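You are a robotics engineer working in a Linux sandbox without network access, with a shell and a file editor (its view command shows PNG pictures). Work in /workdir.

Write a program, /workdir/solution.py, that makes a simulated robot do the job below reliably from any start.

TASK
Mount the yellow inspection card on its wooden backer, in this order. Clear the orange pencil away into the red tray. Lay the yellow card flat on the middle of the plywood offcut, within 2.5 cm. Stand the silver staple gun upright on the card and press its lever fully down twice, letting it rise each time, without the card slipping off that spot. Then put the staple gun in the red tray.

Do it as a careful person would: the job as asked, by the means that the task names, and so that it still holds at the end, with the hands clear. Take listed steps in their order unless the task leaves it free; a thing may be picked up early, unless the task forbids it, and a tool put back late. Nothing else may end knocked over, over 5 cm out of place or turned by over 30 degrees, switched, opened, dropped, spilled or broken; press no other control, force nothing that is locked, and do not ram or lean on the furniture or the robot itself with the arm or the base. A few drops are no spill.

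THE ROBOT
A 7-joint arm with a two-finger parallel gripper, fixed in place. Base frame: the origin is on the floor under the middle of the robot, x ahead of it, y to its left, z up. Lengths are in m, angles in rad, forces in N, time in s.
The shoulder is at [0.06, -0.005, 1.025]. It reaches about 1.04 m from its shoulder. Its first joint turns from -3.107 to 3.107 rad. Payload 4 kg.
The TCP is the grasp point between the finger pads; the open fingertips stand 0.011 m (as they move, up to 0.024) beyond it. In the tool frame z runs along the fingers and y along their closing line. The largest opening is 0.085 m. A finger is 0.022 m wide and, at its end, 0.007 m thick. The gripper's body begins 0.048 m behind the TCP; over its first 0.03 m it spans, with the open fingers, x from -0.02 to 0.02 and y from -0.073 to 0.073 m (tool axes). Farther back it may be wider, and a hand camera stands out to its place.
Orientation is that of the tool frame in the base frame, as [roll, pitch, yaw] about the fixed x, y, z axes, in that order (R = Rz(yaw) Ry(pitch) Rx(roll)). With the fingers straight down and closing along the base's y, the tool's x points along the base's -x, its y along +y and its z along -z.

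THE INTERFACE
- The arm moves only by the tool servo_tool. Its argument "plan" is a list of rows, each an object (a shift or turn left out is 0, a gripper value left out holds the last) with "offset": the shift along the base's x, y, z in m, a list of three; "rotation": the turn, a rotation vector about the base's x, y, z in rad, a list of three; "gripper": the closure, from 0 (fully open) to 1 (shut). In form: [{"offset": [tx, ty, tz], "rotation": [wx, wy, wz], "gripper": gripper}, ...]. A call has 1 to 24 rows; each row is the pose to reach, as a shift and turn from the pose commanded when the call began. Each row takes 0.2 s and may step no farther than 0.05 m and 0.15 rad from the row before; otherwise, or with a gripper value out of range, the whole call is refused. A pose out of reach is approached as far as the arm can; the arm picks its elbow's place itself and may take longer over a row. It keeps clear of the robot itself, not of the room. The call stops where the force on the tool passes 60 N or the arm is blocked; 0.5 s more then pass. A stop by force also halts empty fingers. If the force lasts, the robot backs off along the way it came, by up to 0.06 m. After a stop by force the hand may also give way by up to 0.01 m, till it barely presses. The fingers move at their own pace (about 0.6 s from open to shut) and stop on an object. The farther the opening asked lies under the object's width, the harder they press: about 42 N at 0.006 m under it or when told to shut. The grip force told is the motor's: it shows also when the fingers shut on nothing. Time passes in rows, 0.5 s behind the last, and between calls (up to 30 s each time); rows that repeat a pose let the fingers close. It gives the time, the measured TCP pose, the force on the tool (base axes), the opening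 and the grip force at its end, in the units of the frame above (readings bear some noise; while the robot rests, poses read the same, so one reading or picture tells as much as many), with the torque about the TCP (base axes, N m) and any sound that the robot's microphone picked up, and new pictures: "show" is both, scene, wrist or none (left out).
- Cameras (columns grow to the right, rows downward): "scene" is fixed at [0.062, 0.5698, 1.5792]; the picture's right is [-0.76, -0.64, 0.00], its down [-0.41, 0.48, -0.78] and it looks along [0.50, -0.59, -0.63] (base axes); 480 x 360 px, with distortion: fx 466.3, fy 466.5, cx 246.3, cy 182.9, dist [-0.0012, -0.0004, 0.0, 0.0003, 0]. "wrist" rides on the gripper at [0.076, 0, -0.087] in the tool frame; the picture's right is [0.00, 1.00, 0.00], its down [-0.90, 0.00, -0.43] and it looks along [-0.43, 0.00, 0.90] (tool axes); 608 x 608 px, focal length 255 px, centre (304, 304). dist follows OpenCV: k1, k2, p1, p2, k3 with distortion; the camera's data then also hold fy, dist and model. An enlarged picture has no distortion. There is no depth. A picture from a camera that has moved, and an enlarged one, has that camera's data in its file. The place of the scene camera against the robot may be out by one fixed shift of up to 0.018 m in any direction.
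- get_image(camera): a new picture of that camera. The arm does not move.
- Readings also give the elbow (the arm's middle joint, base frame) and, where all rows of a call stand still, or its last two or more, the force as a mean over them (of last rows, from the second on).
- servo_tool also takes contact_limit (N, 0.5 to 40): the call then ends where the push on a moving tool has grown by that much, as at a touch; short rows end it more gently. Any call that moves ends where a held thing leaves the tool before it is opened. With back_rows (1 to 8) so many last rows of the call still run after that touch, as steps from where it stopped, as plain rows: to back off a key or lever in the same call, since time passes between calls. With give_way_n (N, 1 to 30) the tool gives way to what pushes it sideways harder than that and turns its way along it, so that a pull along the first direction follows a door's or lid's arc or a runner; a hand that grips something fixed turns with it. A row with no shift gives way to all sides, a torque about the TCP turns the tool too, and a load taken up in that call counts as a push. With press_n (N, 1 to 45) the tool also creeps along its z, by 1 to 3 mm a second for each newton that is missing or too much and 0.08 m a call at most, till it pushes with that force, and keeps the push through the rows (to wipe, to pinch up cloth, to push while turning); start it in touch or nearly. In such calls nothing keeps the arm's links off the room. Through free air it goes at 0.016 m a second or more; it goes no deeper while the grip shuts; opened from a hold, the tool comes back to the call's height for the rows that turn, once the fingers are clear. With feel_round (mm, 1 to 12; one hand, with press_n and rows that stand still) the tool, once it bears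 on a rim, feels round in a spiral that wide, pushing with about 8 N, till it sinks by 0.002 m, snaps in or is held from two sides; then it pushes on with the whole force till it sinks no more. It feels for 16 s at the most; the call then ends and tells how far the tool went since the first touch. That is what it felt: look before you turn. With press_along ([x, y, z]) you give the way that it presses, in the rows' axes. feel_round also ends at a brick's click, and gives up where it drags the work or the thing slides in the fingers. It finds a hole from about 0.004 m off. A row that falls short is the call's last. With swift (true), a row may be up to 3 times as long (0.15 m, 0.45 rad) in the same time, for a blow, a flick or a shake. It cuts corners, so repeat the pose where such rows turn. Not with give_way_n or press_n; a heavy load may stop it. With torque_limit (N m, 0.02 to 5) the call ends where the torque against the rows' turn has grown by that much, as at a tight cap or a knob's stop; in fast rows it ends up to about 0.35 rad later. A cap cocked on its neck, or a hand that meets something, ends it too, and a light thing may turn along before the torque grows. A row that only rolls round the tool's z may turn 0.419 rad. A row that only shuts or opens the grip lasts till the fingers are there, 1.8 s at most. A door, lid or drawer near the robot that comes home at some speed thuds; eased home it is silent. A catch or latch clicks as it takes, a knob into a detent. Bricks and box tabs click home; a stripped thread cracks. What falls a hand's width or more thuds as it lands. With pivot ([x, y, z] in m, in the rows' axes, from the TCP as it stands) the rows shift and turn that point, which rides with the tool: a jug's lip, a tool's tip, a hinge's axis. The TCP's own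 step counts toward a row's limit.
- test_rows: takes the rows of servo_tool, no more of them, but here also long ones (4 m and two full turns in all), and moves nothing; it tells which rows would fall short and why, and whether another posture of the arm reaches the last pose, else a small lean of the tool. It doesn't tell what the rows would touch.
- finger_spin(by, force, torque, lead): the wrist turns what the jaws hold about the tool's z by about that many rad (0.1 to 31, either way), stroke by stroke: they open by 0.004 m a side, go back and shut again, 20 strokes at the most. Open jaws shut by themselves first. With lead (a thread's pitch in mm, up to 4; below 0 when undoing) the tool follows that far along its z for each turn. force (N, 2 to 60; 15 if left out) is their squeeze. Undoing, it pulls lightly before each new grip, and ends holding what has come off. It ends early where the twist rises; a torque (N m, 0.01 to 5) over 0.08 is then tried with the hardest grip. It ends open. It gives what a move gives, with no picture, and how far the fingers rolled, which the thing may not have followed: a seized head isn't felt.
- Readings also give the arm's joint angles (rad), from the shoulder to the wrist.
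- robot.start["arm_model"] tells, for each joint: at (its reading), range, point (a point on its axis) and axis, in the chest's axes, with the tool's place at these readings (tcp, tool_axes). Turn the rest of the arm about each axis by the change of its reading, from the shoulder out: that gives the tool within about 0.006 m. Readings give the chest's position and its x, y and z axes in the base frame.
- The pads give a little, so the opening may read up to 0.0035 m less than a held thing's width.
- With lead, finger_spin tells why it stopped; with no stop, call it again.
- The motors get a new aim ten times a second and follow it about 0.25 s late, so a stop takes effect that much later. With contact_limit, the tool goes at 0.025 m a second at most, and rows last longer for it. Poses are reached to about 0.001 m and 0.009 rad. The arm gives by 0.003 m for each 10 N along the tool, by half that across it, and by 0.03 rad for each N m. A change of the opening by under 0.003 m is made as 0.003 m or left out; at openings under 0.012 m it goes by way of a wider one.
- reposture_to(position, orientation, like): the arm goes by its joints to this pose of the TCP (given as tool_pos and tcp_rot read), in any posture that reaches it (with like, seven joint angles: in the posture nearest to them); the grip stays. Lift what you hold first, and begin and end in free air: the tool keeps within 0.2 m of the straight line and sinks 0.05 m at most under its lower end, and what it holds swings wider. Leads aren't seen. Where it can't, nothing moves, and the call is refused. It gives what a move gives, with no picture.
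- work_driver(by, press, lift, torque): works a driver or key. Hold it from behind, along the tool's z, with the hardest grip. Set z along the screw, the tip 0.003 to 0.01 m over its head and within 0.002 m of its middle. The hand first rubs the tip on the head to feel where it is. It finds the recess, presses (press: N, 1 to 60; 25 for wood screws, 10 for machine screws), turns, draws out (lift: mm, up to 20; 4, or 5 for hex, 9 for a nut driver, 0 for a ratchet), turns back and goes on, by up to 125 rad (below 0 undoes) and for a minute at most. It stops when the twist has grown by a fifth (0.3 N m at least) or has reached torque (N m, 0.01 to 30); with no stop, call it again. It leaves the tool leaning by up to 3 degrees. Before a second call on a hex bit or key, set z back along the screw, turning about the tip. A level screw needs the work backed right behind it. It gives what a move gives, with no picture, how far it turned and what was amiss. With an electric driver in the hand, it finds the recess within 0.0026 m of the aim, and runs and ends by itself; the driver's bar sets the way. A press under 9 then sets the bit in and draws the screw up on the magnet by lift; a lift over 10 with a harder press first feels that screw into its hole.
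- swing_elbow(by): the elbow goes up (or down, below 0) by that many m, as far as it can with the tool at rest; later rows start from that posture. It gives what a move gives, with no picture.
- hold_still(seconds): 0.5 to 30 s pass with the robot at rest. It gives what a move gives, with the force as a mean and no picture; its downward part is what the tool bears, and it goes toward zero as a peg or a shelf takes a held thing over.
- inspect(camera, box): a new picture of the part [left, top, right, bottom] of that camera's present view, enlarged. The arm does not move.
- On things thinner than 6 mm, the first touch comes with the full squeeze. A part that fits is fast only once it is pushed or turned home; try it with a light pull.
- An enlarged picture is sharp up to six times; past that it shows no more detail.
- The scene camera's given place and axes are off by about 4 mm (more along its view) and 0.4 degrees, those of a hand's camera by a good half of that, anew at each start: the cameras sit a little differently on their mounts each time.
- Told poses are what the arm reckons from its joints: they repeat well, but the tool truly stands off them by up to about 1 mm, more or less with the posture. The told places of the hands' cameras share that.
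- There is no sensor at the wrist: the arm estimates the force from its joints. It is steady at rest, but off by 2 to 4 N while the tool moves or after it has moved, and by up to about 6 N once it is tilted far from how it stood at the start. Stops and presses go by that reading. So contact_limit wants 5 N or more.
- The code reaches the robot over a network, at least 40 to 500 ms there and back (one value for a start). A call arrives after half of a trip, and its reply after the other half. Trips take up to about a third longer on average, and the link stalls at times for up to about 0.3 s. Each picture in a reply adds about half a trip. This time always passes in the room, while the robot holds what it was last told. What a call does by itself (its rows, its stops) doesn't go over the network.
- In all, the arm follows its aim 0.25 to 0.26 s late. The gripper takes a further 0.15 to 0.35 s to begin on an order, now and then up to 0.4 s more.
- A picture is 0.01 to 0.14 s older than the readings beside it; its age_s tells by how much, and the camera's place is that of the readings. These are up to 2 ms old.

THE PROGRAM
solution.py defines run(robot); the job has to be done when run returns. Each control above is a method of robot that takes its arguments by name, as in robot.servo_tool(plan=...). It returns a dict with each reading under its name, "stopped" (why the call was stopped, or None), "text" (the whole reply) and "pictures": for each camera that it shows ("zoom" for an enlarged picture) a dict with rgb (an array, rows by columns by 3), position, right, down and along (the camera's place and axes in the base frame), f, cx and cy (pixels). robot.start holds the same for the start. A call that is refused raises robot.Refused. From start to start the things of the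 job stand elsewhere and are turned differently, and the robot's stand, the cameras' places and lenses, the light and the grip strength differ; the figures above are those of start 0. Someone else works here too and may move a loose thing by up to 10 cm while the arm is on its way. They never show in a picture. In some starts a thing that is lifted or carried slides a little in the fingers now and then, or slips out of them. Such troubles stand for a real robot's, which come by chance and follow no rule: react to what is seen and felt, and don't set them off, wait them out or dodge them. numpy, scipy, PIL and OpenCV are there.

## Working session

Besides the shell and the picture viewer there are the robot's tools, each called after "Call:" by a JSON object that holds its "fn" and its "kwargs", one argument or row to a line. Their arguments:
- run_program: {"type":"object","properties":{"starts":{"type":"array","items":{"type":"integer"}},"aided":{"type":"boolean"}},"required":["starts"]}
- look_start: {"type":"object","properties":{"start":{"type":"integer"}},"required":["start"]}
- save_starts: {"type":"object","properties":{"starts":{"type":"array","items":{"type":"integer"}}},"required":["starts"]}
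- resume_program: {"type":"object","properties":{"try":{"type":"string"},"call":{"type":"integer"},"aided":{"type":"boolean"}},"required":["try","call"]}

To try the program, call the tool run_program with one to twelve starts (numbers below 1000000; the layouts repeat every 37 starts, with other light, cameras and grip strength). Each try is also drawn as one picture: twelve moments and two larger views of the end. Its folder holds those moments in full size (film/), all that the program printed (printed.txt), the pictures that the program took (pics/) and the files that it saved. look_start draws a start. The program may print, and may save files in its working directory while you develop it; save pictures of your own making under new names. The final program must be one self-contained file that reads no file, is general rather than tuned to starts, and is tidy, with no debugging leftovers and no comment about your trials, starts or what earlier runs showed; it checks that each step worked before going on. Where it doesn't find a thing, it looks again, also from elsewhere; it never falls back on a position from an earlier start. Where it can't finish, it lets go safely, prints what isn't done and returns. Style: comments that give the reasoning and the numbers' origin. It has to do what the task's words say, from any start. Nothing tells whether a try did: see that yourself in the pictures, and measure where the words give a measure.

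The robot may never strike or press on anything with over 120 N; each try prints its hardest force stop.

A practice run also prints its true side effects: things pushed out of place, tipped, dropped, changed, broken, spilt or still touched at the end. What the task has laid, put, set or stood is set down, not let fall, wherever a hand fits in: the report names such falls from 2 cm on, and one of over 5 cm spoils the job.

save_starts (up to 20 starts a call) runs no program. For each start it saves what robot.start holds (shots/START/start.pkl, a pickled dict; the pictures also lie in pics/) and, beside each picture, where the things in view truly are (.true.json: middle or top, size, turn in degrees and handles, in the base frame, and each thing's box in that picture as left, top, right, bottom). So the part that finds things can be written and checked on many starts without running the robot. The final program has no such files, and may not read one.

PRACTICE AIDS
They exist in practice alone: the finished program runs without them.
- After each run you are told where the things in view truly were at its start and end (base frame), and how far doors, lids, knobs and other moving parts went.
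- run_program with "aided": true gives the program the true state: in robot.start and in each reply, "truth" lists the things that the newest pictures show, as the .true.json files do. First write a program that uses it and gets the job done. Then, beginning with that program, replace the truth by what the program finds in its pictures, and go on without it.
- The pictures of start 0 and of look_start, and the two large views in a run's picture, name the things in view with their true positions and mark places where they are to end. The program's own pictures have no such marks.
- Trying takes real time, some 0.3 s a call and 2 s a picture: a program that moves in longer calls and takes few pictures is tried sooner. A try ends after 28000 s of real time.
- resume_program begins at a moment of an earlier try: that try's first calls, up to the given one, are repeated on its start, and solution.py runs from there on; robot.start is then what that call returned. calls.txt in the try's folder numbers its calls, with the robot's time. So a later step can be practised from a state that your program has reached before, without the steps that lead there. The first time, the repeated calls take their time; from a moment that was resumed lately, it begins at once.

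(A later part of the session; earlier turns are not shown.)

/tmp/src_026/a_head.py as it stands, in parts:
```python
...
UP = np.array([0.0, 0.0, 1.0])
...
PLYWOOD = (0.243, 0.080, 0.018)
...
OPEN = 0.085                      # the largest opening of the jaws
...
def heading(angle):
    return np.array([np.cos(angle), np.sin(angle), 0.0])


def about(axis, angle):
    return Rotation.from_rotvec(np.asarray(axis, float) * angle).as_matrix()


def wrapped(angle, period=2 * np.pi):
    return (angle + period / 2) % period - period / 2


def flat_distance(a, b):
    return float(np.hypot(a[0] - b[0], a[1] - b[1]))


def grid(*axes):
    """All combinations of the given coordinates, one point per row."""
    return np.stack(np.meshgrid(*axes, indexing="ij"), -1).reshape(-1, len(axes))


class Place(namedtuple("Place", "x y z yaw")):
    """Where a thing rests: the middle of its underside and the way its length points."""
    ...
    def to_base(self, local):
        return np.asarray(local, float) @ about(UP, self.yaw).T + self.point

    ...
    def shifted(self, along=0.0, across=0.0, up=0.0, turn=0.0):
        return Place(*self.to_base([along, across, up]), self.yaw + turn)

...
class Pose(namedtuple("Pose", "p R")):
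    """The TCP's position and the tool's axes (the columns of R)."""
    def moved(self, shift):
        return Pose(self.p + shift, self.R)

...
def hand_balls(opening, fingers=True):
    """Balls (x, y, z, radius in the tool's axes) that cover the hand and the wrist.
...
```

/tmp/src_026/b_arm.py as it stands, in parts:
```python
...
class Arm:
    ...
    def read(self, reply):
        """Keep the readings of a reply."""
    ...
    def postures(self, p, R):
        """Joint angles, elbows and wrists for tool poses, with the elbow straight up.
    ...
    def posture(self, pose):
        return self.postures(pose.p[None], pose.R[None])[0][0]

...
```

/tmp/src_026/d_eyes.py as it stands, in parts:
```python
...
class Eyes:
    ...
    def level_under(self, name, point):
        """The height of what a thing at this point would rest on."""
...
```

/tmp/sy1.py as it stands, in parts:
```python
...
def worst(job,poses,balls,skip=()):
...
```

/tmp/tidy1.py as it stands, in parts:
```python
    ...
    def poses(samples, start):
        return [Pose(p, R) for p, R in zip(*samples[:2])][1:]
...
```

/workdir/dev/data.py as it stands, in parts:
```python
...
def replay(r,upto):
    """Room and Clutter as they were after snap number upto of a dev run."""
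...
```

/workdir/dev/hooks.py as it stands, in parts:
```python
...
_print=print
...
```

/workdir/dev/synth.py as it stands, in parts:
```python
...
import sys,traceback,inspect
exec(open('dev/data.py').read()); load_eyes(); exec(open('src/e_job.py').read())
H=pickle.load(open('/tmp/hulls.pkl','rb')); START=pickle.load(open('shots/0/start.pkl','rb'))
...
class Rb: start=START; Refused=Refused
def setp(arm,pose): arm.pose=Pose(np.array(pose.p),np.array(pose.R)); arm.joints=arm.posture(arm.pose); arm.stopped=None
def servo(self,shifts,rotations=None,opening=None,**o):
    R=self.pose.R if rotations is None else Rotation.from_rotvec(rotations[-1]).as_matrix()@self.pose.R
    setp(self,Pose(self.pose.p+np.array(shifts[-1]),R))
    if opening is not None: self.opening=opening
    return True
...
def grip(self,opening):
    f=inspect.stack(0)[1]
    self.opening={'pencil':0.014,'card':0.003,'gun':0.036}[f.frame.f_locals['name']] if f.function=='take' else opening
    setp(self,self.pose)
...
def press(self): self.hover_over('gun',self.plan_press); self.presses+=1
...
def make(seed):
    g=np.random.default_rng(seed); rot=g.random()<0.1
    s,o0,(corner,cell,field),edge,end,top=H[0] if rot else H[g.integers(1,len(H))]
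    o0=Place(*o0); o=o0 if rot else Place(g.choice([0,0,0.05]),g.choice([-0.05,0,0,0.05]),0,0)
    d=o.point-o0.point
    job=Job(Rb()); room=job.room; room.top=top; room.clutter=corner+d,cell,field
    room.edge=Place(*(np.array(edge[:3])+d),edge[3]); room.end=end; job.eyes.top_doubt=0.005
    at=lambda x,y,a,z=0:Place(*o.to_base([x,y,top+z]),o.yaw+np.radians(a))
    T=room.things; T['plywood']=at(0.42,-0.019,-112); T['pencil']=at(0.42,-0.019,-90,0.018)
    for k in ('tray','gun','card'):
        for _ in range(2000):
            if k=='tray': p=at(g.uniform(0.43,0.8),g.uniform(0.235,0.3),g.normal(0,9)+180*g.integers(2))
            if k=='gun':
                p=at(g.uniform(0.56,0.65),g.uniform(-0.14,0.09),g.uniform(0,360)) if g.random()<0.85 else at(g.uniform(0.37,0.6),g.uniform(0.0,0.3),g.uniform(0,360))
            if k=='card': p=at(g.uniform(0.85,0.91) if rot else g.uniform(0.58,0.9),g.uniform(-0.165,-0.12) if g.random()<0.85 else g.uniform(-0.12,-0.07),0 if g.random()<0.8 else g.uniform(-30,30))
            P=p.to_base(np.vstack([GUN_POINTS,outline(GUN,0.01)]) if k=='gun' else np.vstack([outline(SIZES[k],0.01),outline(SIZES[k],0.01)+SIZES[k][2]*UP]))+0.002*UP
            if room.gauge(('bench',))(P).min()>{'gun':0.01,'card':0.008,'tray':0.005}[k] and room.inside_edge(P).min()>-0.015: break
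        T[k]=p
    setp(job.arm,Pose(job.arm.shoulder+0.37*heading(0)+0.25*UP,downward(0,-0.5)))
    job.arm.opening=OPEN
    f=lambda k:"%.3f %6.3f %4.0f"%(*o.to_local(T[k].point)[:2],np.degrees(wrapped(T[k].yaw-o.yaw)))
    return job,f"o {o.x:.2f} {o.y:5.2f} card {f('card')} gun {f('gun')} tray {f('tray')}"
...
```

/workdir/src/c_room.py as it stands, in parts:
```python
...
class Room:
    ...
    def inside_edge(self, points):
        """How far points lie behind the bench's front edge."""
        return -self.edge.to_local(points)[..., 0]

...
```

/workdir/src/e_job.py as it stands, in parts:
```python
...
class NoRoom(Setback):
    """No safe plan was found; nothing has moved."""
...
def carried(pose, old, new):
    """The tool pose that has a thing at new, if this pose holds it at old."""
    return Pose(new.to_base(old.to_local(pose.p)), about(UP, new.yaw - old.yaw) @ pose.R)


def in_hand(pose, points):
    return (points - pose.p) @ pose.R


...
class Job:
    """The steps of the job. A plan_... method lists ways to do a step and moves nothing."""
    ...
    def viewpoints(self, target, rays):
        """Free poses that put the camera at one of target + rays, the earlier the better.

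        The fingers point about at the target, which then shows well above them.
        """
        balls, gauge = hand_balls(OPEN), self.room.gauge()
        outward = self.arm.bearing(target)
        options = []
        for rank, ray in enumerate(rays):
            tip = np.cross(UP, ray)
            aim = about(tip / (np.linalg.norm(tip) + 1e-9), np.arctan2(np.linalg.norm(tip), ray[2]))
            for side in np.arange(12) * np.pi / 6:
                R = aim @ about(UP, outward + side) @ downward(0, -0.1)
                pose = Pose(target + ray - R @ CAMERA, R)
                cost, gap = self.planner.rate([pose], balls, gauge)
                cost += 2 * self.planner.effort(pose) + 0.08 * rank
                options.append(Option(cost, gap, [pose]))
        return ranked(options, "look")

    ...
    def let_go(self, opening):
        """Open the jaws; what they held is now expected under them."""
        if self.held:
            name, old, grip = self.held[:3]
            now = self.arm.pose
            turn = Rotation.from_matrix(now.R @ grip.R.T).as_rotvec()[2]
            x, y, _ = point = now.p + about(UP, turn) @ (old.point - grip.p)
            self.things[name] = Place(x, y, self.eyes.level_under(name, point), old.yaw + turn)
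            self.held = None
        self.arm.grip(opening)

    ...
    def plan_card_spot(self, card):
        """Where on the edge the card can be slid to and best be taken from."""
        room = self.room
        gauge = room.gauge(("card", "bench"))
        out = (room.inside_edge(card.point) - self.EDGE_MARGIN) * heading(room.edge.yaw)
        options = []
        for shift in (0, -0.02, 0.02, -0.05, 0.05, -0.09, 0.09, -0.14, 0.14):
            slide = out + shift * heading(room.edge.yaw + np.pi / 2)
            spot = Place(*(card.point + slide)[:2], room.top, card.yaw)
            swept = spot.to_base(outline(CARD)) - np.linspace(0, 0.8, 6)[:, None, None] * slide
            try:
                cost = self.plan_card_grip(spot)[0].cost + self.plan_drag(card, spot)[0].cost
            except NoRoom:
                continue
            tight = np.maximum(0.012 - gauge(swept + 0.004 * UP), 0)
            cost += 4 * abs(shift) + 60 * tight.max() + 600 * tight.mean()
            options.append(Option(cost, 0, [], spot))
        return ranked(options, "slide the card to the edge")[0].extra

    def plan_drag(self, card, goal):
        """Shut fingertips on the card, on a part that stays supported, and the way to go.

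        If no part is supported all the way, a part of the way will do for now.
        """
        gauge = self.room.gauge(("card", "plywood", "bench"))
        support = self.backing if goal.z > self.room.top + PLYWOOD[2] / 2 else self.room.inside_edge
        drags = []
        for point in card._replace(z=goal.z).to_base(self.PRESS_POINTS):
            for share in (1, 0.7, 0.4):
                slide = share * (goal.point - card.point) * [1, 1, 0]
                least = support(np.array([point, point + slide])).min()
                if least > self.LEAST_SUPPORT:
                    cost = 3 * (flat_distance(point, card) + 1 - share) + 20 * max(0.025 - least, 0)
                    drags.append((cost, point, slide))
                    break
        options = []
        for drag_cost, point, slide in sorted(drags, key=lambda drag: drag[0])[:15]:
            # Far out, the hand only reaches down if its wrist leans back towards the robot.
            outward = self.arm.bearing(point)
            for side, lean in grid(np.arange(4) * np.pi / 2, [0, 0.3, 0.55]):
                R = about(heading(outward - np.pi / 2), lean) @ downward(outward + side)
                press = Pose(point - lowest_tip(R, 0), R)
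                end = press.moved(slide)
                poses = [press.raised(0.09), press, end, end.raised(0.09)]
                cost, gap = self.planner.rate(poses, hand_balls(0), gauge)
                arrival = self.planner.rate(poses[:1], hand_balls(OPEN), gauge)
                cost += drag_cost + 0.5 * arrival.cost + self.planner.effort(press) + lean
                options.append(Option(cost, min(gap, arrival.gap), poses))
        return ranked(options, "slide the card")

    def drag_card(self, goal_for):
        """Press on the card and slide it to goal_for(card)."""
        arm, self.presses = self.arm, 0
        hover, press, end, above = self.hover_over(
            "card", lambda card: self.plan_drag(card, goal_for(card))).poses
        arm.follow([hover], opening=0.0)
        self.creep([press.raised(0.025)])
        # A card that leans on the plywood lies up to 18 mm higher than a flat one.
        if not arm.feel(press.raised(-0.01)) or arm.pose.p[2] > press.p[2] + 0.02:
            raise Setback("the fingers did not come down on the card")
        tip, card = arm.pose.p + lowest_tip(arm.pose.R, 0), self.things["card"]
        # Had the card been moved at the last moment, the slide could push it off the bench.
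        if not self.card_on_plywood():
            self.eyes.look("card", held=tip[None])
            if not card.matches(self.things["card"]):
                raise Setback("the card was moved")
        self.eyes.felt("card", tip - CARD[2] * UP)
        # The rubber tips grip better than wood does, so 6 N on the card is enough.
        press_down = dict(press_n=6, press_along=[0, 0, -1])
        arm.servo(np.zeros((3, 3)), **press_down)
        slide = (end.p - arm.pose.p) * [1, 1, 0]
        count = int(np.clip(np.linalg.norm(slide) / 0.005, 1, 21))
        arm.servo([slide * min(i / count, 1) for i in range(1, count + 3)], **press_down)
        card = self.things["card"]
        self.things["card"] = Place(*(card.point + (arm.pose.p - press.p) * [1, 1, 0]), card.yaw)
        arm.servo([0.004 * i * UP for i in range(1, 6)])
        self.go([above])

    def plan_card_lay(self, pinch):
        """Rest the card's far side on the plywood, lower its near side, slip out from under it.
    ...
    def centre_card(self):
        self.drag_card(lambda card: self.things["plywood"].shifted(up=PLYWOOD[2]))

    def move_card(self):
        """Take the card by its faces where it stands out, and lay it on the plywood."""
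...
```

```bash
cat /tmp/bash_jobs.1000/77301671945b/stdout /tmp/bash_jobs.1000/77301671945b/stderr
```

```text
200
111 FAIL Peeaeeae o 0.00  0.00 card 0.746 -0.097   25 gun 0.627 -0.122  -52 tray 0.584  0.261    6 gap 6 ('carry', 'P') ['no room to slide the card to the edge'] 8s
115 FAIL Peeaeeae o 0.00  0.00 card 0.718 -0.137   23 gun 0.576 -0.035   47 tray 0.661  0.262  174 gap 6 ('carry', 'P') ['no room to slide the card to the edge'] 7s
127 ok PeCcGllT o 0.50  0.50 card 0.898 -0.139    0 gun 0.646  0.047   96 tray 0.508  0.254  176 gap -5 ('hover_over', 'G') [] 16s
132 ok PeCcGllT o 0.05 -0.05 card 0.844 -0.147    0 gun 0.579 -0.101  -26 tray 0.722  0.261 -179 gap -1 ('hover_over', 'e') [] 11s
136 ok PeCcGllT o 0.00 -0.05 card 0.884 -0.132    0 gun 0.619 -0.099  -15 tray 0.615  0.273    0 gap -6 ('hover_over', 'e') [] 16s
143 ok PeCcGllT o 0.05 -0.05 card 0.818 -0.163    0 gun 0.631 -0.068  -91 tray 0.573  0.243  170 gap -9 ('hover_over', 'e') [] 12s
147 ok PeCcGllT o 0.05  0.00 card 0.874 -0.149    0 gun 0.571 -0.139    0 tray 0.467  0.280   -3 gap -2 ('hover_over', 'e') [] 11s
153 ok PeCcGllT o 0.00  0.05 card 0.604 -0.139   -6 gun 0.619  0.028   40 tray 0.721  0.263   -2 gap -5 ('hover_over', 'G') [] 18s
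163 ok PeCcGllT o 0.00 -0.05 card 0.866 -0.127    0 gun 0.642 -0.040  120 tray 0.725  0.251  179 gap -6 ('route', 'e') [] 17s
174 ok PeeaeCcGllT o 0.05  0.00 card 0.888 -0.148    0 gun 0.643 -0.127 -170 tray 0.582  0.242  177 gap 6 ('carry', 'P') ['no room to slide the card to the edge'] 27s
180 ok PeCcGllT o 0.05  0.00 card 0.684 -0.145    0 gun 0.647  0.058   73 tray 0.507  0.247  176 gap -2 ('hover_over', 'G') [] 21s
194 ok PeCcGllT o 0.05  0.05 card 0.724 -0.128    1 gun 0.644  0.056  -68 tray 0.504  0.271  173 gap -3 ('hover_over', 'G') [] 26s
247 ok PeeaeCcGllT o 0.05 -0.05 card 0.857 -0.123    0 gun 0.628 -0.139  137 tray 0.643  0.263 -175 gap 3 ('route', 'e') ['no room to slide the card to the edge'] 18s
254 FAIL Peeaeeae o 0.00  0.05 card 0.601 -0.084   28 gun 0.569  0.035   34 tray 0.496  0.273  170 gap 6 ('carry', 'P') ['no room to slide the card to the edge'] 10s
296 ok PeCcGllT o 0.00 -0.05 card 0.800 -0.121    0 gun 0.615 -0.079  176 tray 0.480  0.263    0 gap -8 ('hover_over', 'e') [] 12s
```

```bash
cd /workdir && python3 - <<'E'
def sub(f,a,b):
    s=open(f).read(); assert s.count(a)==1,(f,a,s.count(a)); open(f,'w').write(s.replace(a,b))
J='src/e_job.py'
sub(J,'''def in_hand(pose, points):''','''def taken_along(place, old, new):
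    """Where a thing is, seen from above, that went with the tool from pose old to pose new."""
    turn = Rotation.from_matrix(new.R @ old.R.T).as_rotvec()[2]
    x, y, _ = new.p + about(UP, turn) @ (place.point - old.p)
    return Place(x, y, place.z, place.yaw + turn)


def in_hand(pose, points):''')
sub(J,'''            name, old, grip = self.held[:3]
            now = self.arm.pose
            turn = Rotation.from_matrix(now.R @ grip.R.T).as_rotvec()[2]
            x, y, _ = point = now.p + about(UP, turn) @ (old.point - grip.p)
            self.things[name] = Place(x, y, self.eyes.level_under(name, point), old.yaw + turn)
''','''            name, place = self.held.name, taken_along(self.held.place, self.held.grip, self.arm.pose)
            self.things[name] = place._replace(z=self.eyes.level_under(name, place.point))
''')
sub(J,'''            name, place = self.held.name, taken_along(self.held.place, self.held.grip, self.arm.pose)
''','''            name, place, grip = self.held[:3]
            place = taken_along(place, grip, self.arm.pose)
''')
sub(J,'''        """Where on the edge the card can be slid to and best be taken from."""
''','''        """Where on the edge the card can be slid to and best be taken from.

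        A card that lies askew may have to be turned square to the edge on the way.
        """
''')
sub(J,'''        options = []
        for shift in (0, -0.02, 0.02, -0.05, 0.05, -0.09, 0.09, -0.14, 0.14):
            slide = out + shift * heading(room.edge.yaw + np.pi / 2)
            spot = Place(*(card.point + slide)[:2], room.top, card.yaw)
''','''        askew = wrapped(room.edge.yaw - card.yaw, np.pi / 2)
        options = []
        for shift, turn in grid([0, -0.02, 0.02, -0.05, 0.05, -0.09, 0.09, -0.14, 0.14],
                                [0, askew] if abs(askew) > 0.2 else [0]):
            slide = out + shift * heading(room.edge.yaw + np.pi / 2)
            spot = Place(*(card.point + slide)[:2], room.top, card.yaw + turn)
''')
sub(J,'''            cost += 4 * abs(shift) + 60''','''            cost += 4 * abs(shift) + abs(turn) + 60''')
sub(J,'''        drags = []
        for point in card._replace(z=goal.z).to_base(self.PRESS_POINTS):
            for share in (1, 0.7, 0.4):
                slide = share * (goal.point - card.point) * [1, 1, 0]
                least = support(np.array([point, point + slide])).min()
                if least > self.LEAST_SUPPORT:
                    cost = 3 * (flat_distance(point, card) + 1 - share) + 20 * max(0.025 - least, 0)
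                    drags.append((cost, point, slide))
                    break
        options = []
        for drag_cost, point, slide in sorted''','''        card = card._replace(z=goal.z)
        drags = []
        for local, point in zip(self.PRESS_POINTS, card.to_base(self.PRESS_POINTS)):
            for share in (1, 0.7, 0.4):
                stage = Place(*np.add(card, share * np.subtract(goal, card)))
                least = support(np.array([point, stage.to_base(local)])).min()
                if least > self.LEAST_SUPPORT:
                    cost = 3 * (flat_distance(point, card) + 1 - share) + 20 * max(0.025 - least, 0)
                    drags.append((cost, point, stage))
                    break
        options = []
        for drag_cost, point, stage in sorted''')
sub(J,'''                end = press.moved(slide)
''','''                end = carried(press, card, stage)
''')
sub(J,'''        count = int(np.clip(np.linalg.norm(slide) / 0.005, 1, 21))
        arm.servo([slide * min(i / count, 1) for i in range(1, count + 3)], **press_down)
        card = self.things["card"]
        self.things["card"] = Place(*(card.point + (arm.pose.p - press.p) * [1, 1, 0]), card.yaw)
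''','''        turn = Rotation.from_matrix(end.R @ press.R.T).as_rotvec()
        count = int(np.clip(max(np.linalg.norm(slide) / 0.005, abs(turn[2]) / 0.04), 1, 21))
        shares = np.minimum(np.arange(1, count + 3) / count, 1)[:, None]
        arm.servo(shares * slide, shares * turn, **press_down)
        self.things["card"] = taken_along(self.things["card"], press, arm.pose)
''')
sub(J,'''        card = self.things["card"]
        return (abs(self.room.inside_edge(card.point) - self.EDGE_MARGIN) < 0.006
                and flat_distance(card, self.plan_card_spot(card)) < 0.025)
''','''        card = self.things["card"]
        if abs(self.room.inside_edge(card.point) - self.EDGE_MARGIN) > 0.006:
            return False
        spot = self.plan_card_spot(card)
        return flat_distance(card, spot) < 0.025 and abs(card.yaw - spot.yaw) < 0.1
''')
sub(J,'''        self.drag_card(lambda card: self.things["plywood"].shifted(up=PLYWOOD[2]))
''','''        self.drag_card(lambda card: Place(*self.things["plywood"].point + PLYWOOD[2] * UP, card.yaw))
''')
sub(J,'''        self.drag_card(lambda card: Place(*self.things["plywood"].point + PLYWOOD[2] * UP, card.yaw))
''','''        self.drag_card(lambda card: self.things["plywood"].shifted(up=PLYWOOD[2])
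                       ._replace(yaw=card.yaw))
''')
sub(J,'''        self.drag_card(lambda card: self.things["plywood"].shifted(up=PLYWOOD[2])
                       ._replace(yaw=card.yaw))
''','''        def middle(card):
            return self.things["plywood"].shifted(up=PLYWOOD[2])._replace(yaw=card.yaw)
        self.drag_card(middle)
''')
s=open('dev/synth.py').read()
s=s.replace("0 if g.random()<0.8 else g.uniform(-30,30))","0 if g.random()<0.8 and seed<1000 else g.uniform(-30,30)*(3 if seed>=1000 else 1))")
open('dev/synth.py','w').write(s)
E
awk 'length>100' src/*.py; cat dev/exp_room.py | head -40; export OMP_NUM_THREADS=1; (python3 dev/synth.py '[111,115,254,*range(1000,1020,2)]' > /tmp/s0.txt & python3 dev/synth.py 'range(1001,1027,2)' > /tmp/s1.txt; wait); cat /tmp/s0.txt /tmp/s1.txt | cut -c1-200
```

```text
import os
START=int(os.getcwd().split('start')[-1].split('_')[0]); DONE=[]
_pg=Job.plan_gun_grip
def _p(self,gun,spots,rise):
    o=_pg(self,gun,spots,rise); log('PRINT grip',np.round(o[0].extra,2),float(o[0].cost),float(o[0].gap))
    if START in FORCE and not DONE: DONE.append(1); raise NoRoom('test')
    return o
Job.plan_gun_grip=_p
111 ok PeCcGllT o 0.00  0.00 card 0.746 -0.097   25 gun 0.627 -0.122  -52 tray 0.584  0.261    6 gap 1 ('hover_over', 'e') [] 18s
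115 ok PeCcGllT o 0.00  0.00 card 0.718 -0.137   23 gun 0.576 -0.035   47 tray 0.661  0.262  174 gap 6 ('carry', 'P') [] 20s
254 ok PeCcGllT o 0.00  0.05 card 0.601 -0.084   28 gun 0.569  0.035   34 tray 0.496  0.273  170 gap 6 ('carry', 'P') [] 18s
1000 ok PeCcGllT o 0.00  0.05 card 0.796 -0.145    5 gun 0.628 -0.013  -49 tray 0.505  0.269  -11 gap 6 ('carry', 'P') [] 13s
1002 ok PeCcGllT o 0.00  0.05 card 0.819 -0.149   -6 gun 0.574 -0.082  -87 tray 0.499  0.243 -170 gap 6 ('carry', 'P') [] 17s
1004 ok PeCGllT o 0.50  0.50 card 0.899 -0.155   -2 gun 0.571 -0.011   99 tray 0.478  0.244    0 gap 8 ('carry', 'P') [] 23s
1006 ok PeCGllT o 0.00  0.00 card 0.756 -0.113   67 gun 0.562 -0.048  -41 tray 0.580  0.258  177 gap 6 ('carry', 'P') [] 26s
1008 ok PeCcGllT o 0.05  0.00 card 0.725 -0.099  -42 gun 0.578 -0.044  -56 tray 0.578  0.236    2 gap 6 ('carry', 'P') [] 25s
1010 ok PeCcGllT o 0.50  0.50 card 0.908 -0.124   38 gun 0.649  0.019  -55 tray 0.461  0.277   -2 gap -8 ('hover_over', 'G') [] 32s
1012 ok PeCcGllT o 0.05 -0.05 card 0.698 -0.125    0 gun 0.579 -0.064 -129 tray 0.748  0.267    5 gap 6 ('carry', 'P') [] 22s
1014 ok PeCcGllT o 0.00  0.05 card 0.734 -0.092   35 gun 0.600 -0.114 -103 tray 0.506  0.248    2 gap 6 ('carry', 'P') [] 37s
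1016 FAIL Peeaeeae o 0.00 -0.05 card 0.889 -0.124    7 gun 0.582 -0.123  133 tray 0.561  0.236 -172 gap 6 ('carry', 'P') ['no room to slide the card to the edge'] 14s
1018 ok PeCcGllT o 0.00  0.05 card 0.734 -0.099  -52 gun 0.579 -0.116   85 tray 0.540  0.242   -5 gap 6 ('carry', 'P') [] 26s
1001 ok PeeCcGllT o 0.00  0.00 card 0.837 -0.130  -17 gun 0.595 -0.130  129 tray 0.456  0.259  -16 gap 6 ('carry', 'P') [] 30s
1003 ok PeCcGllT o 0.00  0.00 card 0.895 -0.147    4 gun 0.635 -0.115  -11 tray 0.510  0.244  170 gap 6 ('hover_over', 'e') [] 11s
1005 ok PeCGllT o 0.50  0.50 card 0.895 -0.129    2 gun 0.605 -0.037  -17 tray 0.695  0.257    7 gap 13 ('carry', 'P') [] 18s
1007 ok PeCcGllT o 0.50  0.50 card 0.904 -0.128  -73 gun 0.617  0.026  149 tray 0.562  0.238  175 gap 8 ('carry', 'P') [] 26s
1009 ok PeCGllT o 0.50  0.50 card 0.901 -0.126    8 gun 0.611 -0.025   10 tray 0.551  0.238  179 gap 8 ('carry', 'P') [] 24s
1011 ok PeCcGllT o 0.00  0.00 card 0.674 -0.120   -9 gun 0.593 -0.027 -118 tray 0.460  0.242    4 gap 6 ('carry', 'P') [] 20s
1013 ok PeCGllT o 0.00  0.05 card 0.683 -0.088   74 gun 0.615 -0.000   72 tray 0.650  0.249 -170 gap 6 ('carry', 'P') [] 29s
1015 ok PeCcGllT o 0.00  0.00 card 0.898 -0.130    5 gun 0.622 -0.068  117 tray 0.464  0.237 -179 gap 2 ('hover_over', 'e') [] 12s
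1017 ok PeeCGllT o 0.05  0.00 card 0.793 -0.126  -31 gun 0.602 -0.068   54 tray 0.652  0.239 -173 gap 6 ('carry', 'P') [] 53s
1019 ok PeCcGllT o 0.00  0.00 card 0.893 -0.129   -4 gun 0.569 -0.024 -176 tray 0.737  0.249    5 gap 3 ('carry', 'P') [] 18s
1021 ok PeCcGllT o 0.00  0.00 card 0.831 -0.145    5 gun 0.612 -0.040  -94 tray 0.472  0.246  172 gap 6 ('carry', 'P') [] 16s
1023 ok PeCcGllT o 0.05  0.00 card 0.837 -0.149    7 gun 0.575 -0.069  108 tray 0.462  0.252  -11 gap 6 ('carry', 'P') [] 14s
1025 ok PeCcGllT o 0.00  0.00 card 0.837 -0.129  -22 gun 0.636 -0.026   -2 tray 0.525  0.252   -1 gap -6 ('hover_over', 'G') [] 28s
```

```bash
cd /workdir && grep -n "askew" src/e_job.py && sed -i 's/if abs(askew) > 0.2 else/if abs(askew) > 0.1 else/' src/e_job.py && OMP_NUM_THREADS=1 python3 dev/synth.py '[1016,1023,1009]' | cut -c1-200
cat > dev/exp_turn.py <<'E'

import os
START=int(os.getcwd().split('start')[-1].split('_')[0]); DONE=[]
TURN={400:0.5,401:-0.6,402:0.45}; ASIDE={403,398}
_sl=Job.slide_card_to_edge
def _sl2(self):
    if START in TURN and not DONE:
        DONE.append(1); e=self.room.edge
        return self.drag_card(lambda card: Place(*(card.point+(self.room.inside_edge(card.point)-0.075)*heading(e.yaw)),card.yaw+TURN[START]))
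    if START in ASIDE and len(DONE)<2:
        DONE.append(1); raise NoRoom('test')
    return _sl(self)
Job.slide_card_to_edge=_sl2
E
dev/build.sh dev && cat dev/exp_turn.py >> solution.py
```

```text
441:        A card that lies askew may have to be turned square to the edge on the way.
446:        askew = wrapped(room.edge.yaw - card.yaw, np.pi / 2)
449:                                [0, askew] if abs(askew) > 0.2 else [0]):
1016 ok PeCcGllT o 0.00 -0.05 card 0.889 -0.124    7 gun 0.582 -0.123  133 tray 0.561  0.236 -172 gap -8 ('hover_over', 'e') [] 14s
1023 ok PeCcGllT o 0.05  0.00 card 0.837 -0.149    7 gun 0.575 -0.069  108 tray 0.462  0.252  -11 gap 6 ('carry', 'P') [] 17s
1009 ok PeCGllT o 0.50  0.50 card 0.901 -0.126    8 gun 0.611 -0.025   10 tray 0.551  0.238  179 gap 8 ('carry', 'P') [] 37s
```

Call:
{"fn": "run_program", "kwargs": {
  "starts": [400,401,402,403,398],
  "aided": true
}}

```text
start 400: the program ran to its end; ended at 515 s after 253 calls; force stops 0; side effects: none; picture: runs/027_start400/film.png
truly, at the start (base frame, m): carpenter pencil middle [0.42, -0.031, 0.902], turned -90.0 degrees; punch list tray top [0.674, 0.279, 0.884], turned 7.0 degrees; inspection placard middle [0.733, -0.142, 0.881], turned 0.0 degrees; plywood offcut middle [0.42, -0.019, 0.889], turned -112.0 degrees; staple gun middle [0.394, 0.17, 0.93], turned 179.0 degrees; staple gun lever middle [0.404, 0.17, 1.003], turned to -0.0 degrees (shut 0.0, open 17.0)
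truly, at the end (base frame, m): carpenter pencil middle [0.666, 0.246, 0.888], turned -173.0 degrees; punch list tray top [0.674, 0.279, 0.884], turned 7.0 degrees; inspection placard middle [0.428, -0.015, 0.899], turned 47.0 degrees; plywood offcut middle [0.422, -0.019, 0.889], turned -112.0 degrees; staple gun middle [0.668, 0.298, 0.934], turned -173.0 degrees; staple gun lever middle [0.678, 0.299, 1.007], turned to -0.0 degrees (shut 0.0, open 17.0); impact driver direction switch middle [0.744, 0.049, 1.126], turned to 0.0 degrees (shut 0.0, open 50.0); impact driver middle [0.748, 0.07, 1.028], turned 80.0 degrees; impact driver chuck middle [0.759, 0.134, 1.088], turned to -0.0 degrees (shut 0.0, open 360.0); battery pack middle [0.75, 0.083, 0.909], turned 80.0 degrees
truly, parts that move: staple gun lever turns from 0 (shut) to 17 (open) degrees: -0 at the start, -0 to 17 on the way, -0 at the end; impact driver direction switch turns from 0 (shut) to 50 (open) degrees: 0 at the start, 0 to 0 on the way, 0 at the end; impact driver chuck turns from 0 (shut) to 360 (open) degrees: -0 at the start, -0 to -0 on the way, -0 at the end; cordless drill chuck turns from 0 (shut) to 360 (open) degrees: 0 at the start, 0 to 0 on the way, 0 at the end; impact driver trigger slides from 0 (shut) to 8 (open) mm: -0 at the start, -0 to -0 on the way, -0 at the end; cordless drill direction switch turns from 0 (shut) to 50 (open) degrees: -0 at the start, -0 to -0 on the way, -0 at the end; cordless drill trigger slides from 0 (shut) to 8 (open) mm: -0 at the start, -0 to -0 on the way, -0 at the end; battery pack release button turns from 0 (shut) to 14 (open) degrees: -0 at the start, -0 to -0 on the way, -0 at the end
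Setback: the jaws shut to 0 mm, which is not the card. Looking again.
Done.

start 401: the program ran to its end; ended at 481 s after 230 calls; force stops 0; side effects: none; picture: runs/027_start401/film.png
truly, at the start (base frame, m): carpenter pencil middle [0.42, -0.081, 0.902], turned -90.0 degrees; punch list tray top [0.657, 0.218, 0.884], turned 6.0 degrees; inspection placard middle [0.66, -0.19, 0.881], turned 0.0 degrees; plywood offcut middle [0.42, -0.069, 0.889], turned -112.0 degrees; staple gun middle [0.632, -0.008, 0.93], turned 111.0 degrees; staple gun lever middle [0.636, -0.017, 1.003], turned to -0.0 degrees (shut 0.0, open 17.0); pipe wrench middle [0.495, 0.569, 1.095], turned -32.0 degrees; punch list tray middle [0.657, 0.218, 0.91], turned 6.0 degrees; impact driver chuck middle [0.759, 0.084, 1.088], turned to -0.0 degrees (shut 0.0, open 360.0)
truly, at the end (base frame, m): carpenter pencil middle [0.666, 0.249, 0.888], turned 6.0 degrees; punch list tray top [0.657, 0.218, 0.884], turned 6.0 degrees; inspection placard middle [0.423, -0.072, 0.899], turned 47.0 degrees; plywood offcut middle [0.422, -0.069, 0.889], turned -112.0 degrees; staple gun middle [0.659, 0.199, 0.934], turned -174.0 degrees; staple gun lever middle [0.669, 0.2, 1.007], turned to -0.0 degrees (shut 0.0, open 17.0); impact driver direction switch middle [0.744, -0.001, 1.126], turned to 0.0 degrees (shut 0.0, open 50.0); impact driver middle [0.748, 0.02, 1.028], turned 80.0 degrees; impact driver chuck middle [0.759, 0.084, 1.088], turned to -0.0 degrees (shut 0.0, open 360.0)
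truly, parts that move: staple gun lever turns from 0 (shut) to 17 (open) degrees: -0 at the start, -0 to 17 on the way, -0 at the end; impact driver chuck turns from 0 (shut) to 360 (open) degrees: -0 at the start, -0 to -0 on the way, -0 at the end; impact driver direction switch turns from 0 (shut) to 50 (open) degrees: 0 at the start, 0 to 0 on the way, 0 at the end; impact driver trigger slides from 0 (shut) to 8 (open) mm: -0 at the start, -0 to -0 on the way, -0 at the end; cordless drill chuck turns from 0 (shut) to 360 (open) degrees: 0 at the start, 0 to 0 on the way, 0 at the end; cordless drill direction switch turns from 0 (shut) to 50 (open) degrees: -0 at the start, -0 to -0 on the way, -0 at the end; cordless drill trigger slides from 0 (shut) to 8 (open) mm: -0 at the start, -0 to -0 on the way, -0 at the end; battery pack release button turns from 0 (shut) to 14 (open) degrees: -0 at the start, -0 to -0 on the way, -0 at the end
Setback: the card was moved. Looking again.
Done.

start 402: the program ran to its end; ended at 477 s after 234 calls; force stops 0; side effects: none; picture: runs/027_start402/film.png
truly, at the start (base frame, m): carpenter pencil middle [0.42, -0.031, 0.902], turned -90.0 degrees; punch list tray top [0.59, 0.25, 0.884], turned 0.0 degrees; inspection placard middle [0.713, -0.145, 0.881], turned 0.0 degrees; plywood offcut middle [0.42, -0.019, 0.889], turned -112.0 degrees; staple gun middle [0.571, -0.016, 0.93], turned 72.0 degrees; staple gun lever middle [0.568, -0.026, 1.003], turned to -0.0 degrees (shut 0.0, open 17.0); impact driver direction switch middle [0.744, 0.049, 1.126], turned to 0.0 degrees (shut 0.0, open 50.0); punch list tray middle [0.59, 0.25, 0.91], turned 0.0 degrees; impact driver chuck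 middle [0.759, 0.134, 1.088], turned to -0.0 degrees (shut 0.0, open 360.0); impact driver middle [0.748, 0.07, 1.028], turned 80.0 degrees; impact driver trigger middle [0.756, 0.116, 1.029], slid to -0.0 (shut 0.0, open 0.008)
truly, at the end (base frame, m): carpenter pencil middle [0.601, 0.279, 0.888], turned 0.0 degrees; inspection placard middle [0.42, -0.019, 0.899], turned 46.0 degrees; plywood offcut middle [0.422, -0.019, 0.889], turned -112.0 degrees; staple gun middle [0.59, 0.22, 0.934], turned -180.0 degrees; staple gun lever middle [0.6, 0.22, 1.007], turned to -0.0 degrees (shut 0.0, open 17.0); impact driver direction switch middle [0.744, 0.049, 1.126], turned to 0.0 degrees (shut 0.0, open 50.0); impact driver middle [0.748, 0.07, 1.028], turned 80.0 degrees; impact driver chuck middle [0.759, 0.134, 1.088], turned to -0.0 degrees (shut 0.0, open 360.0); punch list tray middle [0.59, 0.25, 0.91], turned 0.0 degrees; battery pack middle [0.75, 0.083, 0.909], turned 80.0 degrees
truly, parts that move: staple gun lever turns from 0 (shut) to 17 (open) degrees: -0 at the start, -0 to 17 on the way, -0 at the end; impact driver direction switch turns from 0 (shut) to 50 (open) degrees: 0 at the start, 0 to 0 on the way, 0 at the end; impact driver chuck turns from 0 (shut) to 360 (open) degrees: -0 at the start, -0 to -0 on the way, -0 at the end; impact driver trigger slides from 0 (shut) to 8 (open) mm: -0 at the start, -0 to -0 on the way, -0 at the end; cordless drill chuck turns from 0 (shut) to 360 (open) degrees: 0 at the start, 0 to 0 on the way, 0 at the end; cordless drill direction switch turns from 0 (shut) to 50 (open) degrees: -0 at the start, -0 to -0 on the way, -0 at the end; battery pack release button turns from 0 (shut) to 14 (open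) degrees: -0 at the start, -0 to -0 on the way, -0 at the end; battery pack release button turns from 0 (shut) to 14 (open) degrees: -0 at the start, -0 to -0 on the way, -0 at the end
Done.

start 403: the program ran to its end; ended at 496 s after 261 calls; force stops 0; side effects: none; picture: runs/027_start403/film.png
truly, at the start (base frame, m): carpenter pencil middle [0.42, 0.019, 0.902], turned -90.0 degrees; punch list tray top [0.59, 0.3, 0.884], turned 0.0 degrees; inspection placard middle [0.667, -0.106, 0.881], turned 0.0 degrees; plywood offcut middle [0.42, 0.031, 0.889], turned -112.0 degrees; staple gun middle [0.629, 0.087, 0.93], turned 73.0 degrees; staple gun lever middle [0.626, 0.077, 1.003], turned to -0.0 degrees (shut 0.0, open 17.0)
truly, at the end (base frame, m): carpenter pencil middle [0.601, 0.331, 0.888], turned 0.0 degrees; punch list tray top [0.59, 0.3, 0.884], turned 0.0 degrees; inspection placard middle [0.424, 0.032, 0.899], turned 46.0 degrees; plywood offcut middle [0.422, 0.031, 0.889], turned -112.0 degrees; staple gun middle [0.587, 0.279, 0.934], turned -180.0 degrees; staple gun lever middle [0.597, 0.279, 1.007], turned to -0.0 degrees (shut 0.0, open 17.0); impact driver direction switch middle [0.744, 0.099, 1.126], turned to 0.0 degrees (shut 0.0, open 50.0); impact driver middle [0.748, 0.12, 1.028], turned 80.0 degrees; punch list tray middle [0.59, 0.3, 0.91], turned 0.0 degrees; impact driver chuck middle [0.759, 0.184, 1.088], turned to -0.0 degrees (shut 0.0, open 360.0)
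truly, parts that move: staple gun lever turns from 0 (shut) to 17 (open) degrees: -0 at the start, -0 to 17 on the way, -0 at the end; impact driver direction switch turns from 0 (shut) to 50 (open) degrees: 0 at the start, 0 to 0 on the way, 0 at the end; impact driver chuck turns from 0 (shut) to 360 (open) degrees: -0 at the start, -0 to -0 on the way, -0 at the end; impact driver trigger slides from 0 (shut) to 8 (open) mm: -0 at the start, -0 to -0 on the way, -0 at the end; cordless drill chuck turns from 0 (shut) to 360 (open) degrees: 0 at the start, 0 to 0 on the way, 0 at the end; cordless drill direction switch turns from 0 (shut) to 50 (open) degrees: -0 at the start, -0 to -0 on the way, -0 at the end; battery pack release button turns from 0 (shut) to 14 (open) degrees: -0 at the start, -0 to -0 on the way, -0 at the end; cordless drill trigger slides from 0 (shut) to 8 (open) mm: -0 at the start, -0 to -0 on the way, -0 at the end
Setback: test. Looking again.
Setback: test. Looking again.
Done.

start 398: the program ran to its end; ended at 577 s after 263 calls; force stops 0; side effects: pressed on wall units with the arm or base; picture: runs/027_start398/film.png
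truly, at the start (base frame, m): carpenter pencil middle [0.42, -0.031, 0.902], turned -90.0 degrees; punch list tray top [0.513, 0.258, 0.884], turned -165.0 degrees; inspection placard middle [0.818, -0.138, 0.881], turned 0.0 degrees; plywood offcut middle [0.42, -0.019, 0.889], turned -112.0 degrees; staple gun middle [0.579, -0.124, 0.93], turned -94.0 degrees; staple gun lever middle [0.58, -0.114, 1.003], turned to -0.0 degrees (shut 0.0, open 17.0); punch list tray middle [0.513, 0.258, 0.91], turned -165.0 degrees; impact driver chuck middle [0.759, 0.134, 1.088], turned to -0.0 degrees (shut 0.0, open 360.0); impact driver direction switch middle [0.744, 0.049, 1.126], turned to 0.0 degrees (shut 0.0, open 50.0); impact driver trigger middle [0.756, 0.116, 1.029], slid to -0.0 (shut 0.0, open 0.008); impact driver middle [0.748, 0.07, 1.028], turned 80.0 degrees; pipe wrench middle [0.495, 0.619, 1.095], turned -32.0 degrees
truly, at the end (base frame, m): carpenter pencil middle [0.496, 0.285, 0.888], turned -165.0 degrees; punch list tray top [0.513, 0.258, 0.884], turned -165.0 degrees; inspection placard middle [0.423, -0.02, 0.899], turned 53.0 degrees; plywood offcut middle [0.422, -0.019, 0.889], turned -113.0 degrees; staple gun middle [0.519, 0.238, 0.934], turned 15.0 degrees; staple gun lever middle [0.509, 0.236, 1.007], turned to -0.0 degrees (shut 0.0, open 17.0); punch list tray middle [0.513, 0.258, 0.91], turned -165.0 degrees; impact driver direction switch middle [0.747, 0.047, 1.126], turned to -0.0 degrees (shut 0.0, open 50.0); impact driver middle [0.75, 0.068, 1.028], turned 82.0 degrees; impact driver chuck middle [0.759, 0.132, 1.088], turned to 0.1 degrees (shut 0.0, open 360.0); battery pack middle [0.752, 0.081, 0.909], turned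 82.0 degrees
truly, parts that move: staple gun lever turns from 0 (shut) to 17 (open) degrees: -0 at the start, -0 to 17 on the way, -0 at the end; impact driver chuck turns from 0 (shut) to 360 (open) degrees: -0 at the start, -0 to 0.1 on the way, 0.1 at the end; impact driver direction switch turns from 0 (shut) to 50 (open) degrees: 0 at the start, 0 to 0 on the way, -0 at the end; impact driver trigger slides from 0 (shut) to 8 (open) mm: -0 at the start, -0 to -0 on the way, -0 at the end; cordless drill chuck turns from 0 (shut) to 360 (open) degrees: 0 at the start, 0 to 0.1 on the way, 0.1 at the end; cordless drill direction switch turns from 0 (shut) to 50 (open) degrees: -0 at the start, -0 to -0 on the way, -0 at the end; battery pack release button turns from 0 (shut) to 14 (open) degrees: -0 at the start, -0 to -0 on the way, -0 at the end; end cabinet top drawer slides from 0 (shut) to 400 (open) mm: 0 at the start, 0 to 0 on the way, 0 at the end
Setback: test. Looking again.
Setback: the arm was stopped. Looking again.
Setback: test. Looking again.
Done.
```

```bash
cd /workdir && grep -n -A42 -m1 "PRINT Setback: test" runs/027_start398/log.txt | cut -c1-200; grep -c . runs/027_start398/calls.txt; awk '$0~/./' runs/027_start398/calls.txt | sed -n 50,85p | cut -c1-140
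```

```text
46:PRINT Setback: test. Looking again.
47-route [ 0.6232 -0.1171  1.1545] cost 0.1594 gap 0.071 n 4 cpu 0.0
48-snap 13 t 125.8 look_round () w 0.0848
49-route [ 0.7468 -0.0016  1.1035] cost 4.3964 gap -0.0088 n 17 cpu 0.6
50-t 134.0 [0.7418 0.0039 1.1116] F [ 5.8 -8.5  0.1] w 0.0853 stopped in row 5: the arm was blocked (forearm on something outside);  []
51-PRINT Setback: the arm was stopped. Looking again.
52-route [ 0.6949 -0.0318  1.1877] cost 5.945 gap -0.007 n 22 cpu 0.6
53-snap 14 t 144.4 look_round () w 0.0848
54-route [ 0.6353 -0.1142  1.1671] cost 0.2027 gap 0.0259 n 12 cpu 0.0
55-snap 15 t 149.6 look_round () w 0.0848
56-route [ 0.6988 -0.1151  1.0578] cost 0.2271 gap 0.0549 n 8 cpu 0.0
57-snap 16 t 154.0 locate ('card',) w 0.0848
58-   card ok [ 0.8214 -0.1377  0.8809] -0 share 0.95 n 107 doubt 1.0 moved 1 err [3.4 0.3 0.9] -0.1 tilt 0 edge 60
59-PRINT Setback: test. Looking again.
60-route [ 0.6392 -0.0933  1.1673] cost 0.1466 gap 0.0775 n 8 cpu 0.0
61-snap 17 t 163.9 look_round () w 0.0848
62-route [ 0.6651 -0.1913  1.1874] cost 0.2036 gap 0.093 n 12 cpu 0.0
63-snap 18 t 169.1 look_round () w 0.0848
64-route [ 0.6986 -0.1156  1.0578] cost 0.2544 gap 0.0554 n 8 cpu 0.0
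65-snap 19 t 173.5 locate ('card',) w 0.0848
66-   card ok [ 0.8214 -0.1374  0.8809] -0 share 0.95 n 107 doubt 1.0 moved 0 err [3.4 0.6 0.9] -0.1 tilt 0 edge 61
67-route [ 0.5188 -0.1086  1.1468] cost 0.3005 gap 0.0625 n 12 cpu 0.0
68-snap 20 t 178.6 locate ('gun',) w 0.0848
69-   gun ok [ 0.5819 -0.1241  0.8809] 266 share 0.92 n 115 doubt 0.9 moved 2 err [-0.1  2.9  0.9] -0.2 tilt 0
70-STEP stand_gun_aside t 178.6
71-route [ 0.5809 -0.1372  1.0635] cost 0.2077 gap 0.0472 n 12 cpu 0.0
72-elbow off 0.0736 -> 0.0433 tcp moved 0.0002 dt 1.6 [-0.2   0.63  0.44  0.98 -0.48  1.69 -1.11]
73-snap 21 t 186.9 stand_gun_aside/move_gun/hover_over ('gun',) w 0.0848
74-   gun ok [ 0.5814 -0.1264  0.8809] 266 share 0.92 n 116 doubt 0.8 moved 2 err [2.2 2.6 0.9] -0.3 tilt 0
75-route [ 0.5804 -0.1396  1.0635] cost 0.1019 gap 0.0469 n 4 cpu 0.0
76-route [0.5994 0.0138 0.9935] cost 0.3591 gap 0.0245 n 10 cpu 0.2
77-snap 22 t 208.2 stand_gun_aside/move_gun/carry ('card',) w 0.034
78-   card MISS [ 0.8195 -0.1384  0.8809] 1 share 0.30 n 2 doubt 22.6 err [3.4 0.6 0.9] -0.1 tilt 0
79-t 214.7 [0.5997 0.0138 0.9688] F [-0.6 -1.4 -6.6] w 0.034 stopped in row 12: the force on the tool changed by as much as was ask []
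80-t 216.3 [0.5995 0.0136 0.9687] F [-0.3 -2.3 -6. ] w 0.034 stopped in row 4: the force on the tool changed by as much as was aske []
81-set down dz 0.0002 w 0.034
82-route [0.5636 0.0828 1.1468] cost 0.2137 gap 0.0443 n 8 cpu 0.0
83-snap 23 t 225.4 locate ('gun',) w 0.0853
84-   gun ok [0.6019 0.0278 0.8809] 270 share 0.93 n 117 doubt 0.8 moved 2 err [1.2 2.9 0.9] 0.4 tilt 0
85-route [ 0.7129 -0.0838  1.0604] cost 0.3721 gap 0.0241 n 16 cpu 0.1
86-snap 24 t 232.3 locate ('card',) w 0.0853
87-   card ok [ 0.8218 -0.1383  0.8809] -0 share 0.95 n 107 doubt 1.0 moved 1 err [ 3.8 -0.3  0.9] -0.1 tilt 0 edge 61
88-STEP slide_card_to_edge t 232.3
263
50 113.6 s servo_tool
51 116.8 s servo_tool
52 117.2 s get_image
53 119.7 s servo_tool
54 121.5 s servo_tool
55 124.1 s servo_tool
56 125.8 s servo_tool
57 126.1 s get_image
58 131.8 s servo_tool
59 134.0 s servo_tool
60 135.8 s servo_tool
61 137.6 s servo_tool
62 141.5 s servo_tool
63 144.4 s servo_tool
64 144.7 s get_image
65 149.6 s servo_tool
66 149.9 s get_image
67 154.0 s servo_tool
68 154.3 s get_image
69 157.0 s servo_tool
70 158.8 s servo_tool
71 161.4 s servo_tool
72 163.9 s servo_tool
73 164.2 s get_image
74 169.1 s servo_tool
75 169.4 s get_image
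76 173.5 s servo_tool
77 173.9 s get_image
78 178.6 s servo_tool
79 178.9 s get_image
80 185.3 s servo_tool
81 186.9 s swing_elbow
82 187.2 s get_image
83 192.5 s servo_tool
84 194.0 s servo_tool
85 197.2 s servo_tool
```

View /workdir/runs/027_start398/film.png

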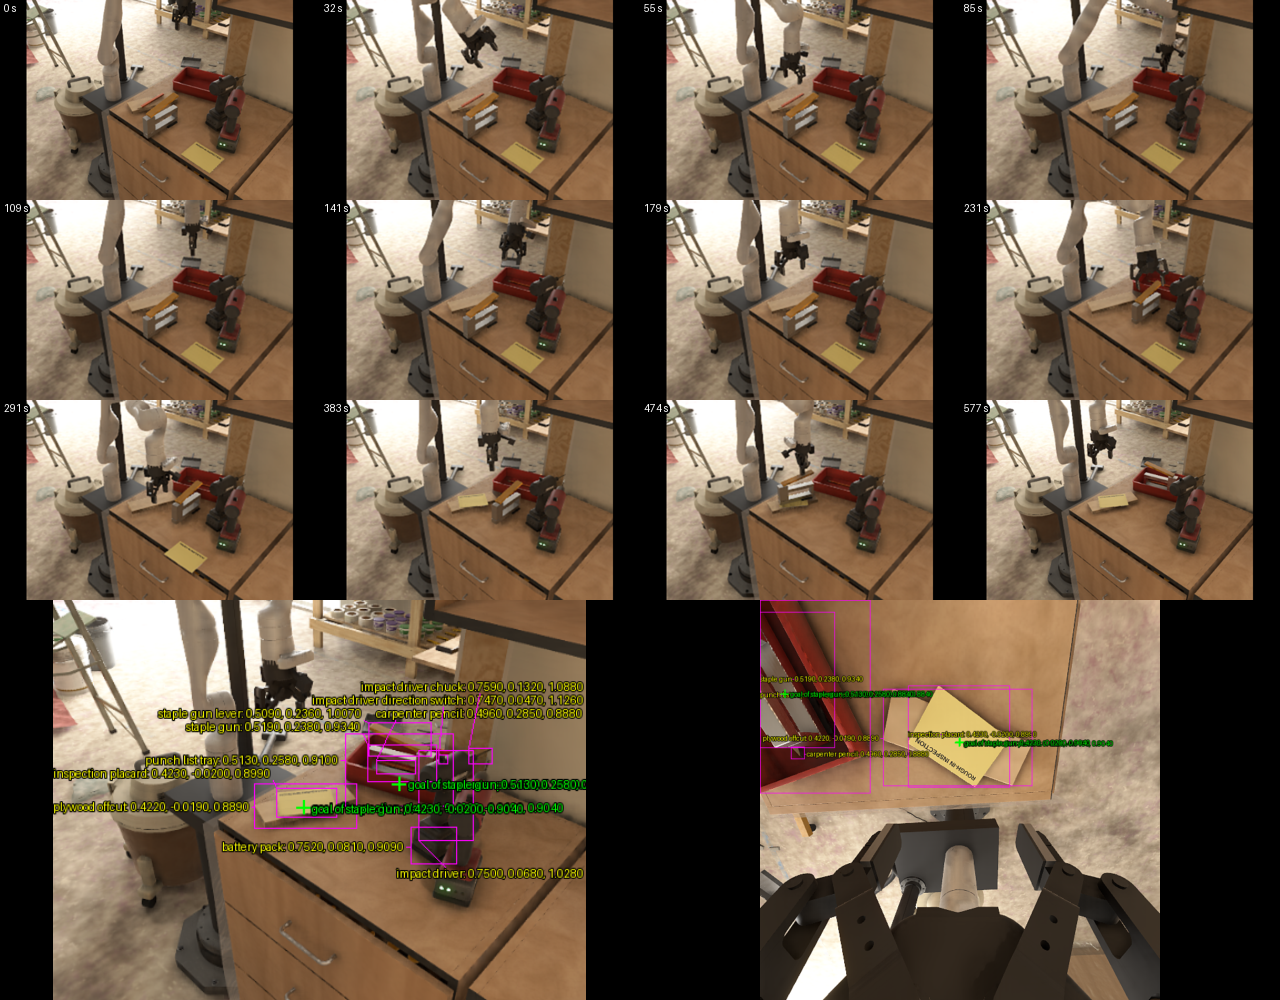

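```bash
cd /workdir && cat > /tmp/r398.py <<'E'
import sys; sys.argv=[sys.argv[0],'-']
exec(open('/tmp/sy1.py').read())
room,c,D=replay('runs/027_start398',13)
job=Job(Rb()); job.room=job.planner.room=job.eyes.room=room; job.things=room.things
setp(job.arm,Pose(*D[12]['pose'])); job.arm.opening=OPEN
_print(room.edge,room.end,room.edge.to_base([0,room.end,0]))
target=room.things['card'].point+0.1*UP
best=None
for az in np.radians(np.arange(0,360,1.0)):
    rays=[d*(np.cos(s)*UP+np.sin(s)*heading(az)) for s in (0.6,0.35) for d in (0.35,0.42,0.28)]
    if abs(wrapped(az-np.radians(110)))>0.9: continue
    try: os_=job.viewpoints(target,rays)
    except NoRoom: continue
    for o in os_:
        e=np.linalg.norm(o.poses[0].p-[0.7468,-0.0016,1.1035])
        if best is None or e<best[0]: best=e,o,az
e,o,az=best; _print(e,o.cost,o.gap,np.degrees(az),np.round(job.arm.posture(o.poses[0]),2))
for p in (o.poses[0],Pose(np.array([0.7418,0.0039,1.1116]),o.poses[0].R)):
    _print(worst(job,[p],hand_balls(OPEN))); cl=room.clutter; room.clutter=None; _print('   no clutter',worst(job,[p],hand_balls(OPEN))); room.clutter=cl
    _print('   elbow,wrist',np.round(job.arm.postures(p.p[None],p.R[None])[1:],3).ravel())
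E
python3 /tmp/r398.py
```

```text
Place(x=np.float64(0.8244723298100304), y=np.float64(-0.19792341213590825), z=np.float64(0.8809090007364841), yaw=np.float64(4.71430898038469)) -0.5199999999999998 [ 0.30447329 -0.19892181  0.880909  ]
0.0006800609897707925 5.596341190576548 -0.007744183106714228 104.0 [ 0.29  0.96  0.    0.37  0.69  1.73 -0.82]
gap -8 at 0/1 ball 11 [-0.007 -0.062 -0.04   0.011] vs clutter pt [0.776 0.067 1.11 ]
   no clutter gap 7 at 0/1 ball 5 [ 0.     0.    -0.309  0.047] vs furniture pt [0.683 0.183 1.343]
   elbow,wrist [0.39  0.097 1.267 0.683 0.183 1.344]
gap -8 at 0/1 ball 11 [-0.007 -0.062 -0.04   0.011] vs clutter pt [0.77  0.072 1.118]
   no clutter gap 1 at 0/1 ball 5 [ 0.     0.    -0.309  0.047] vs furniture pt [0.677 0.188 1.351]
   elbow,wrist [0.387 0.1   1.271 0.677 0.188 1.352]
```

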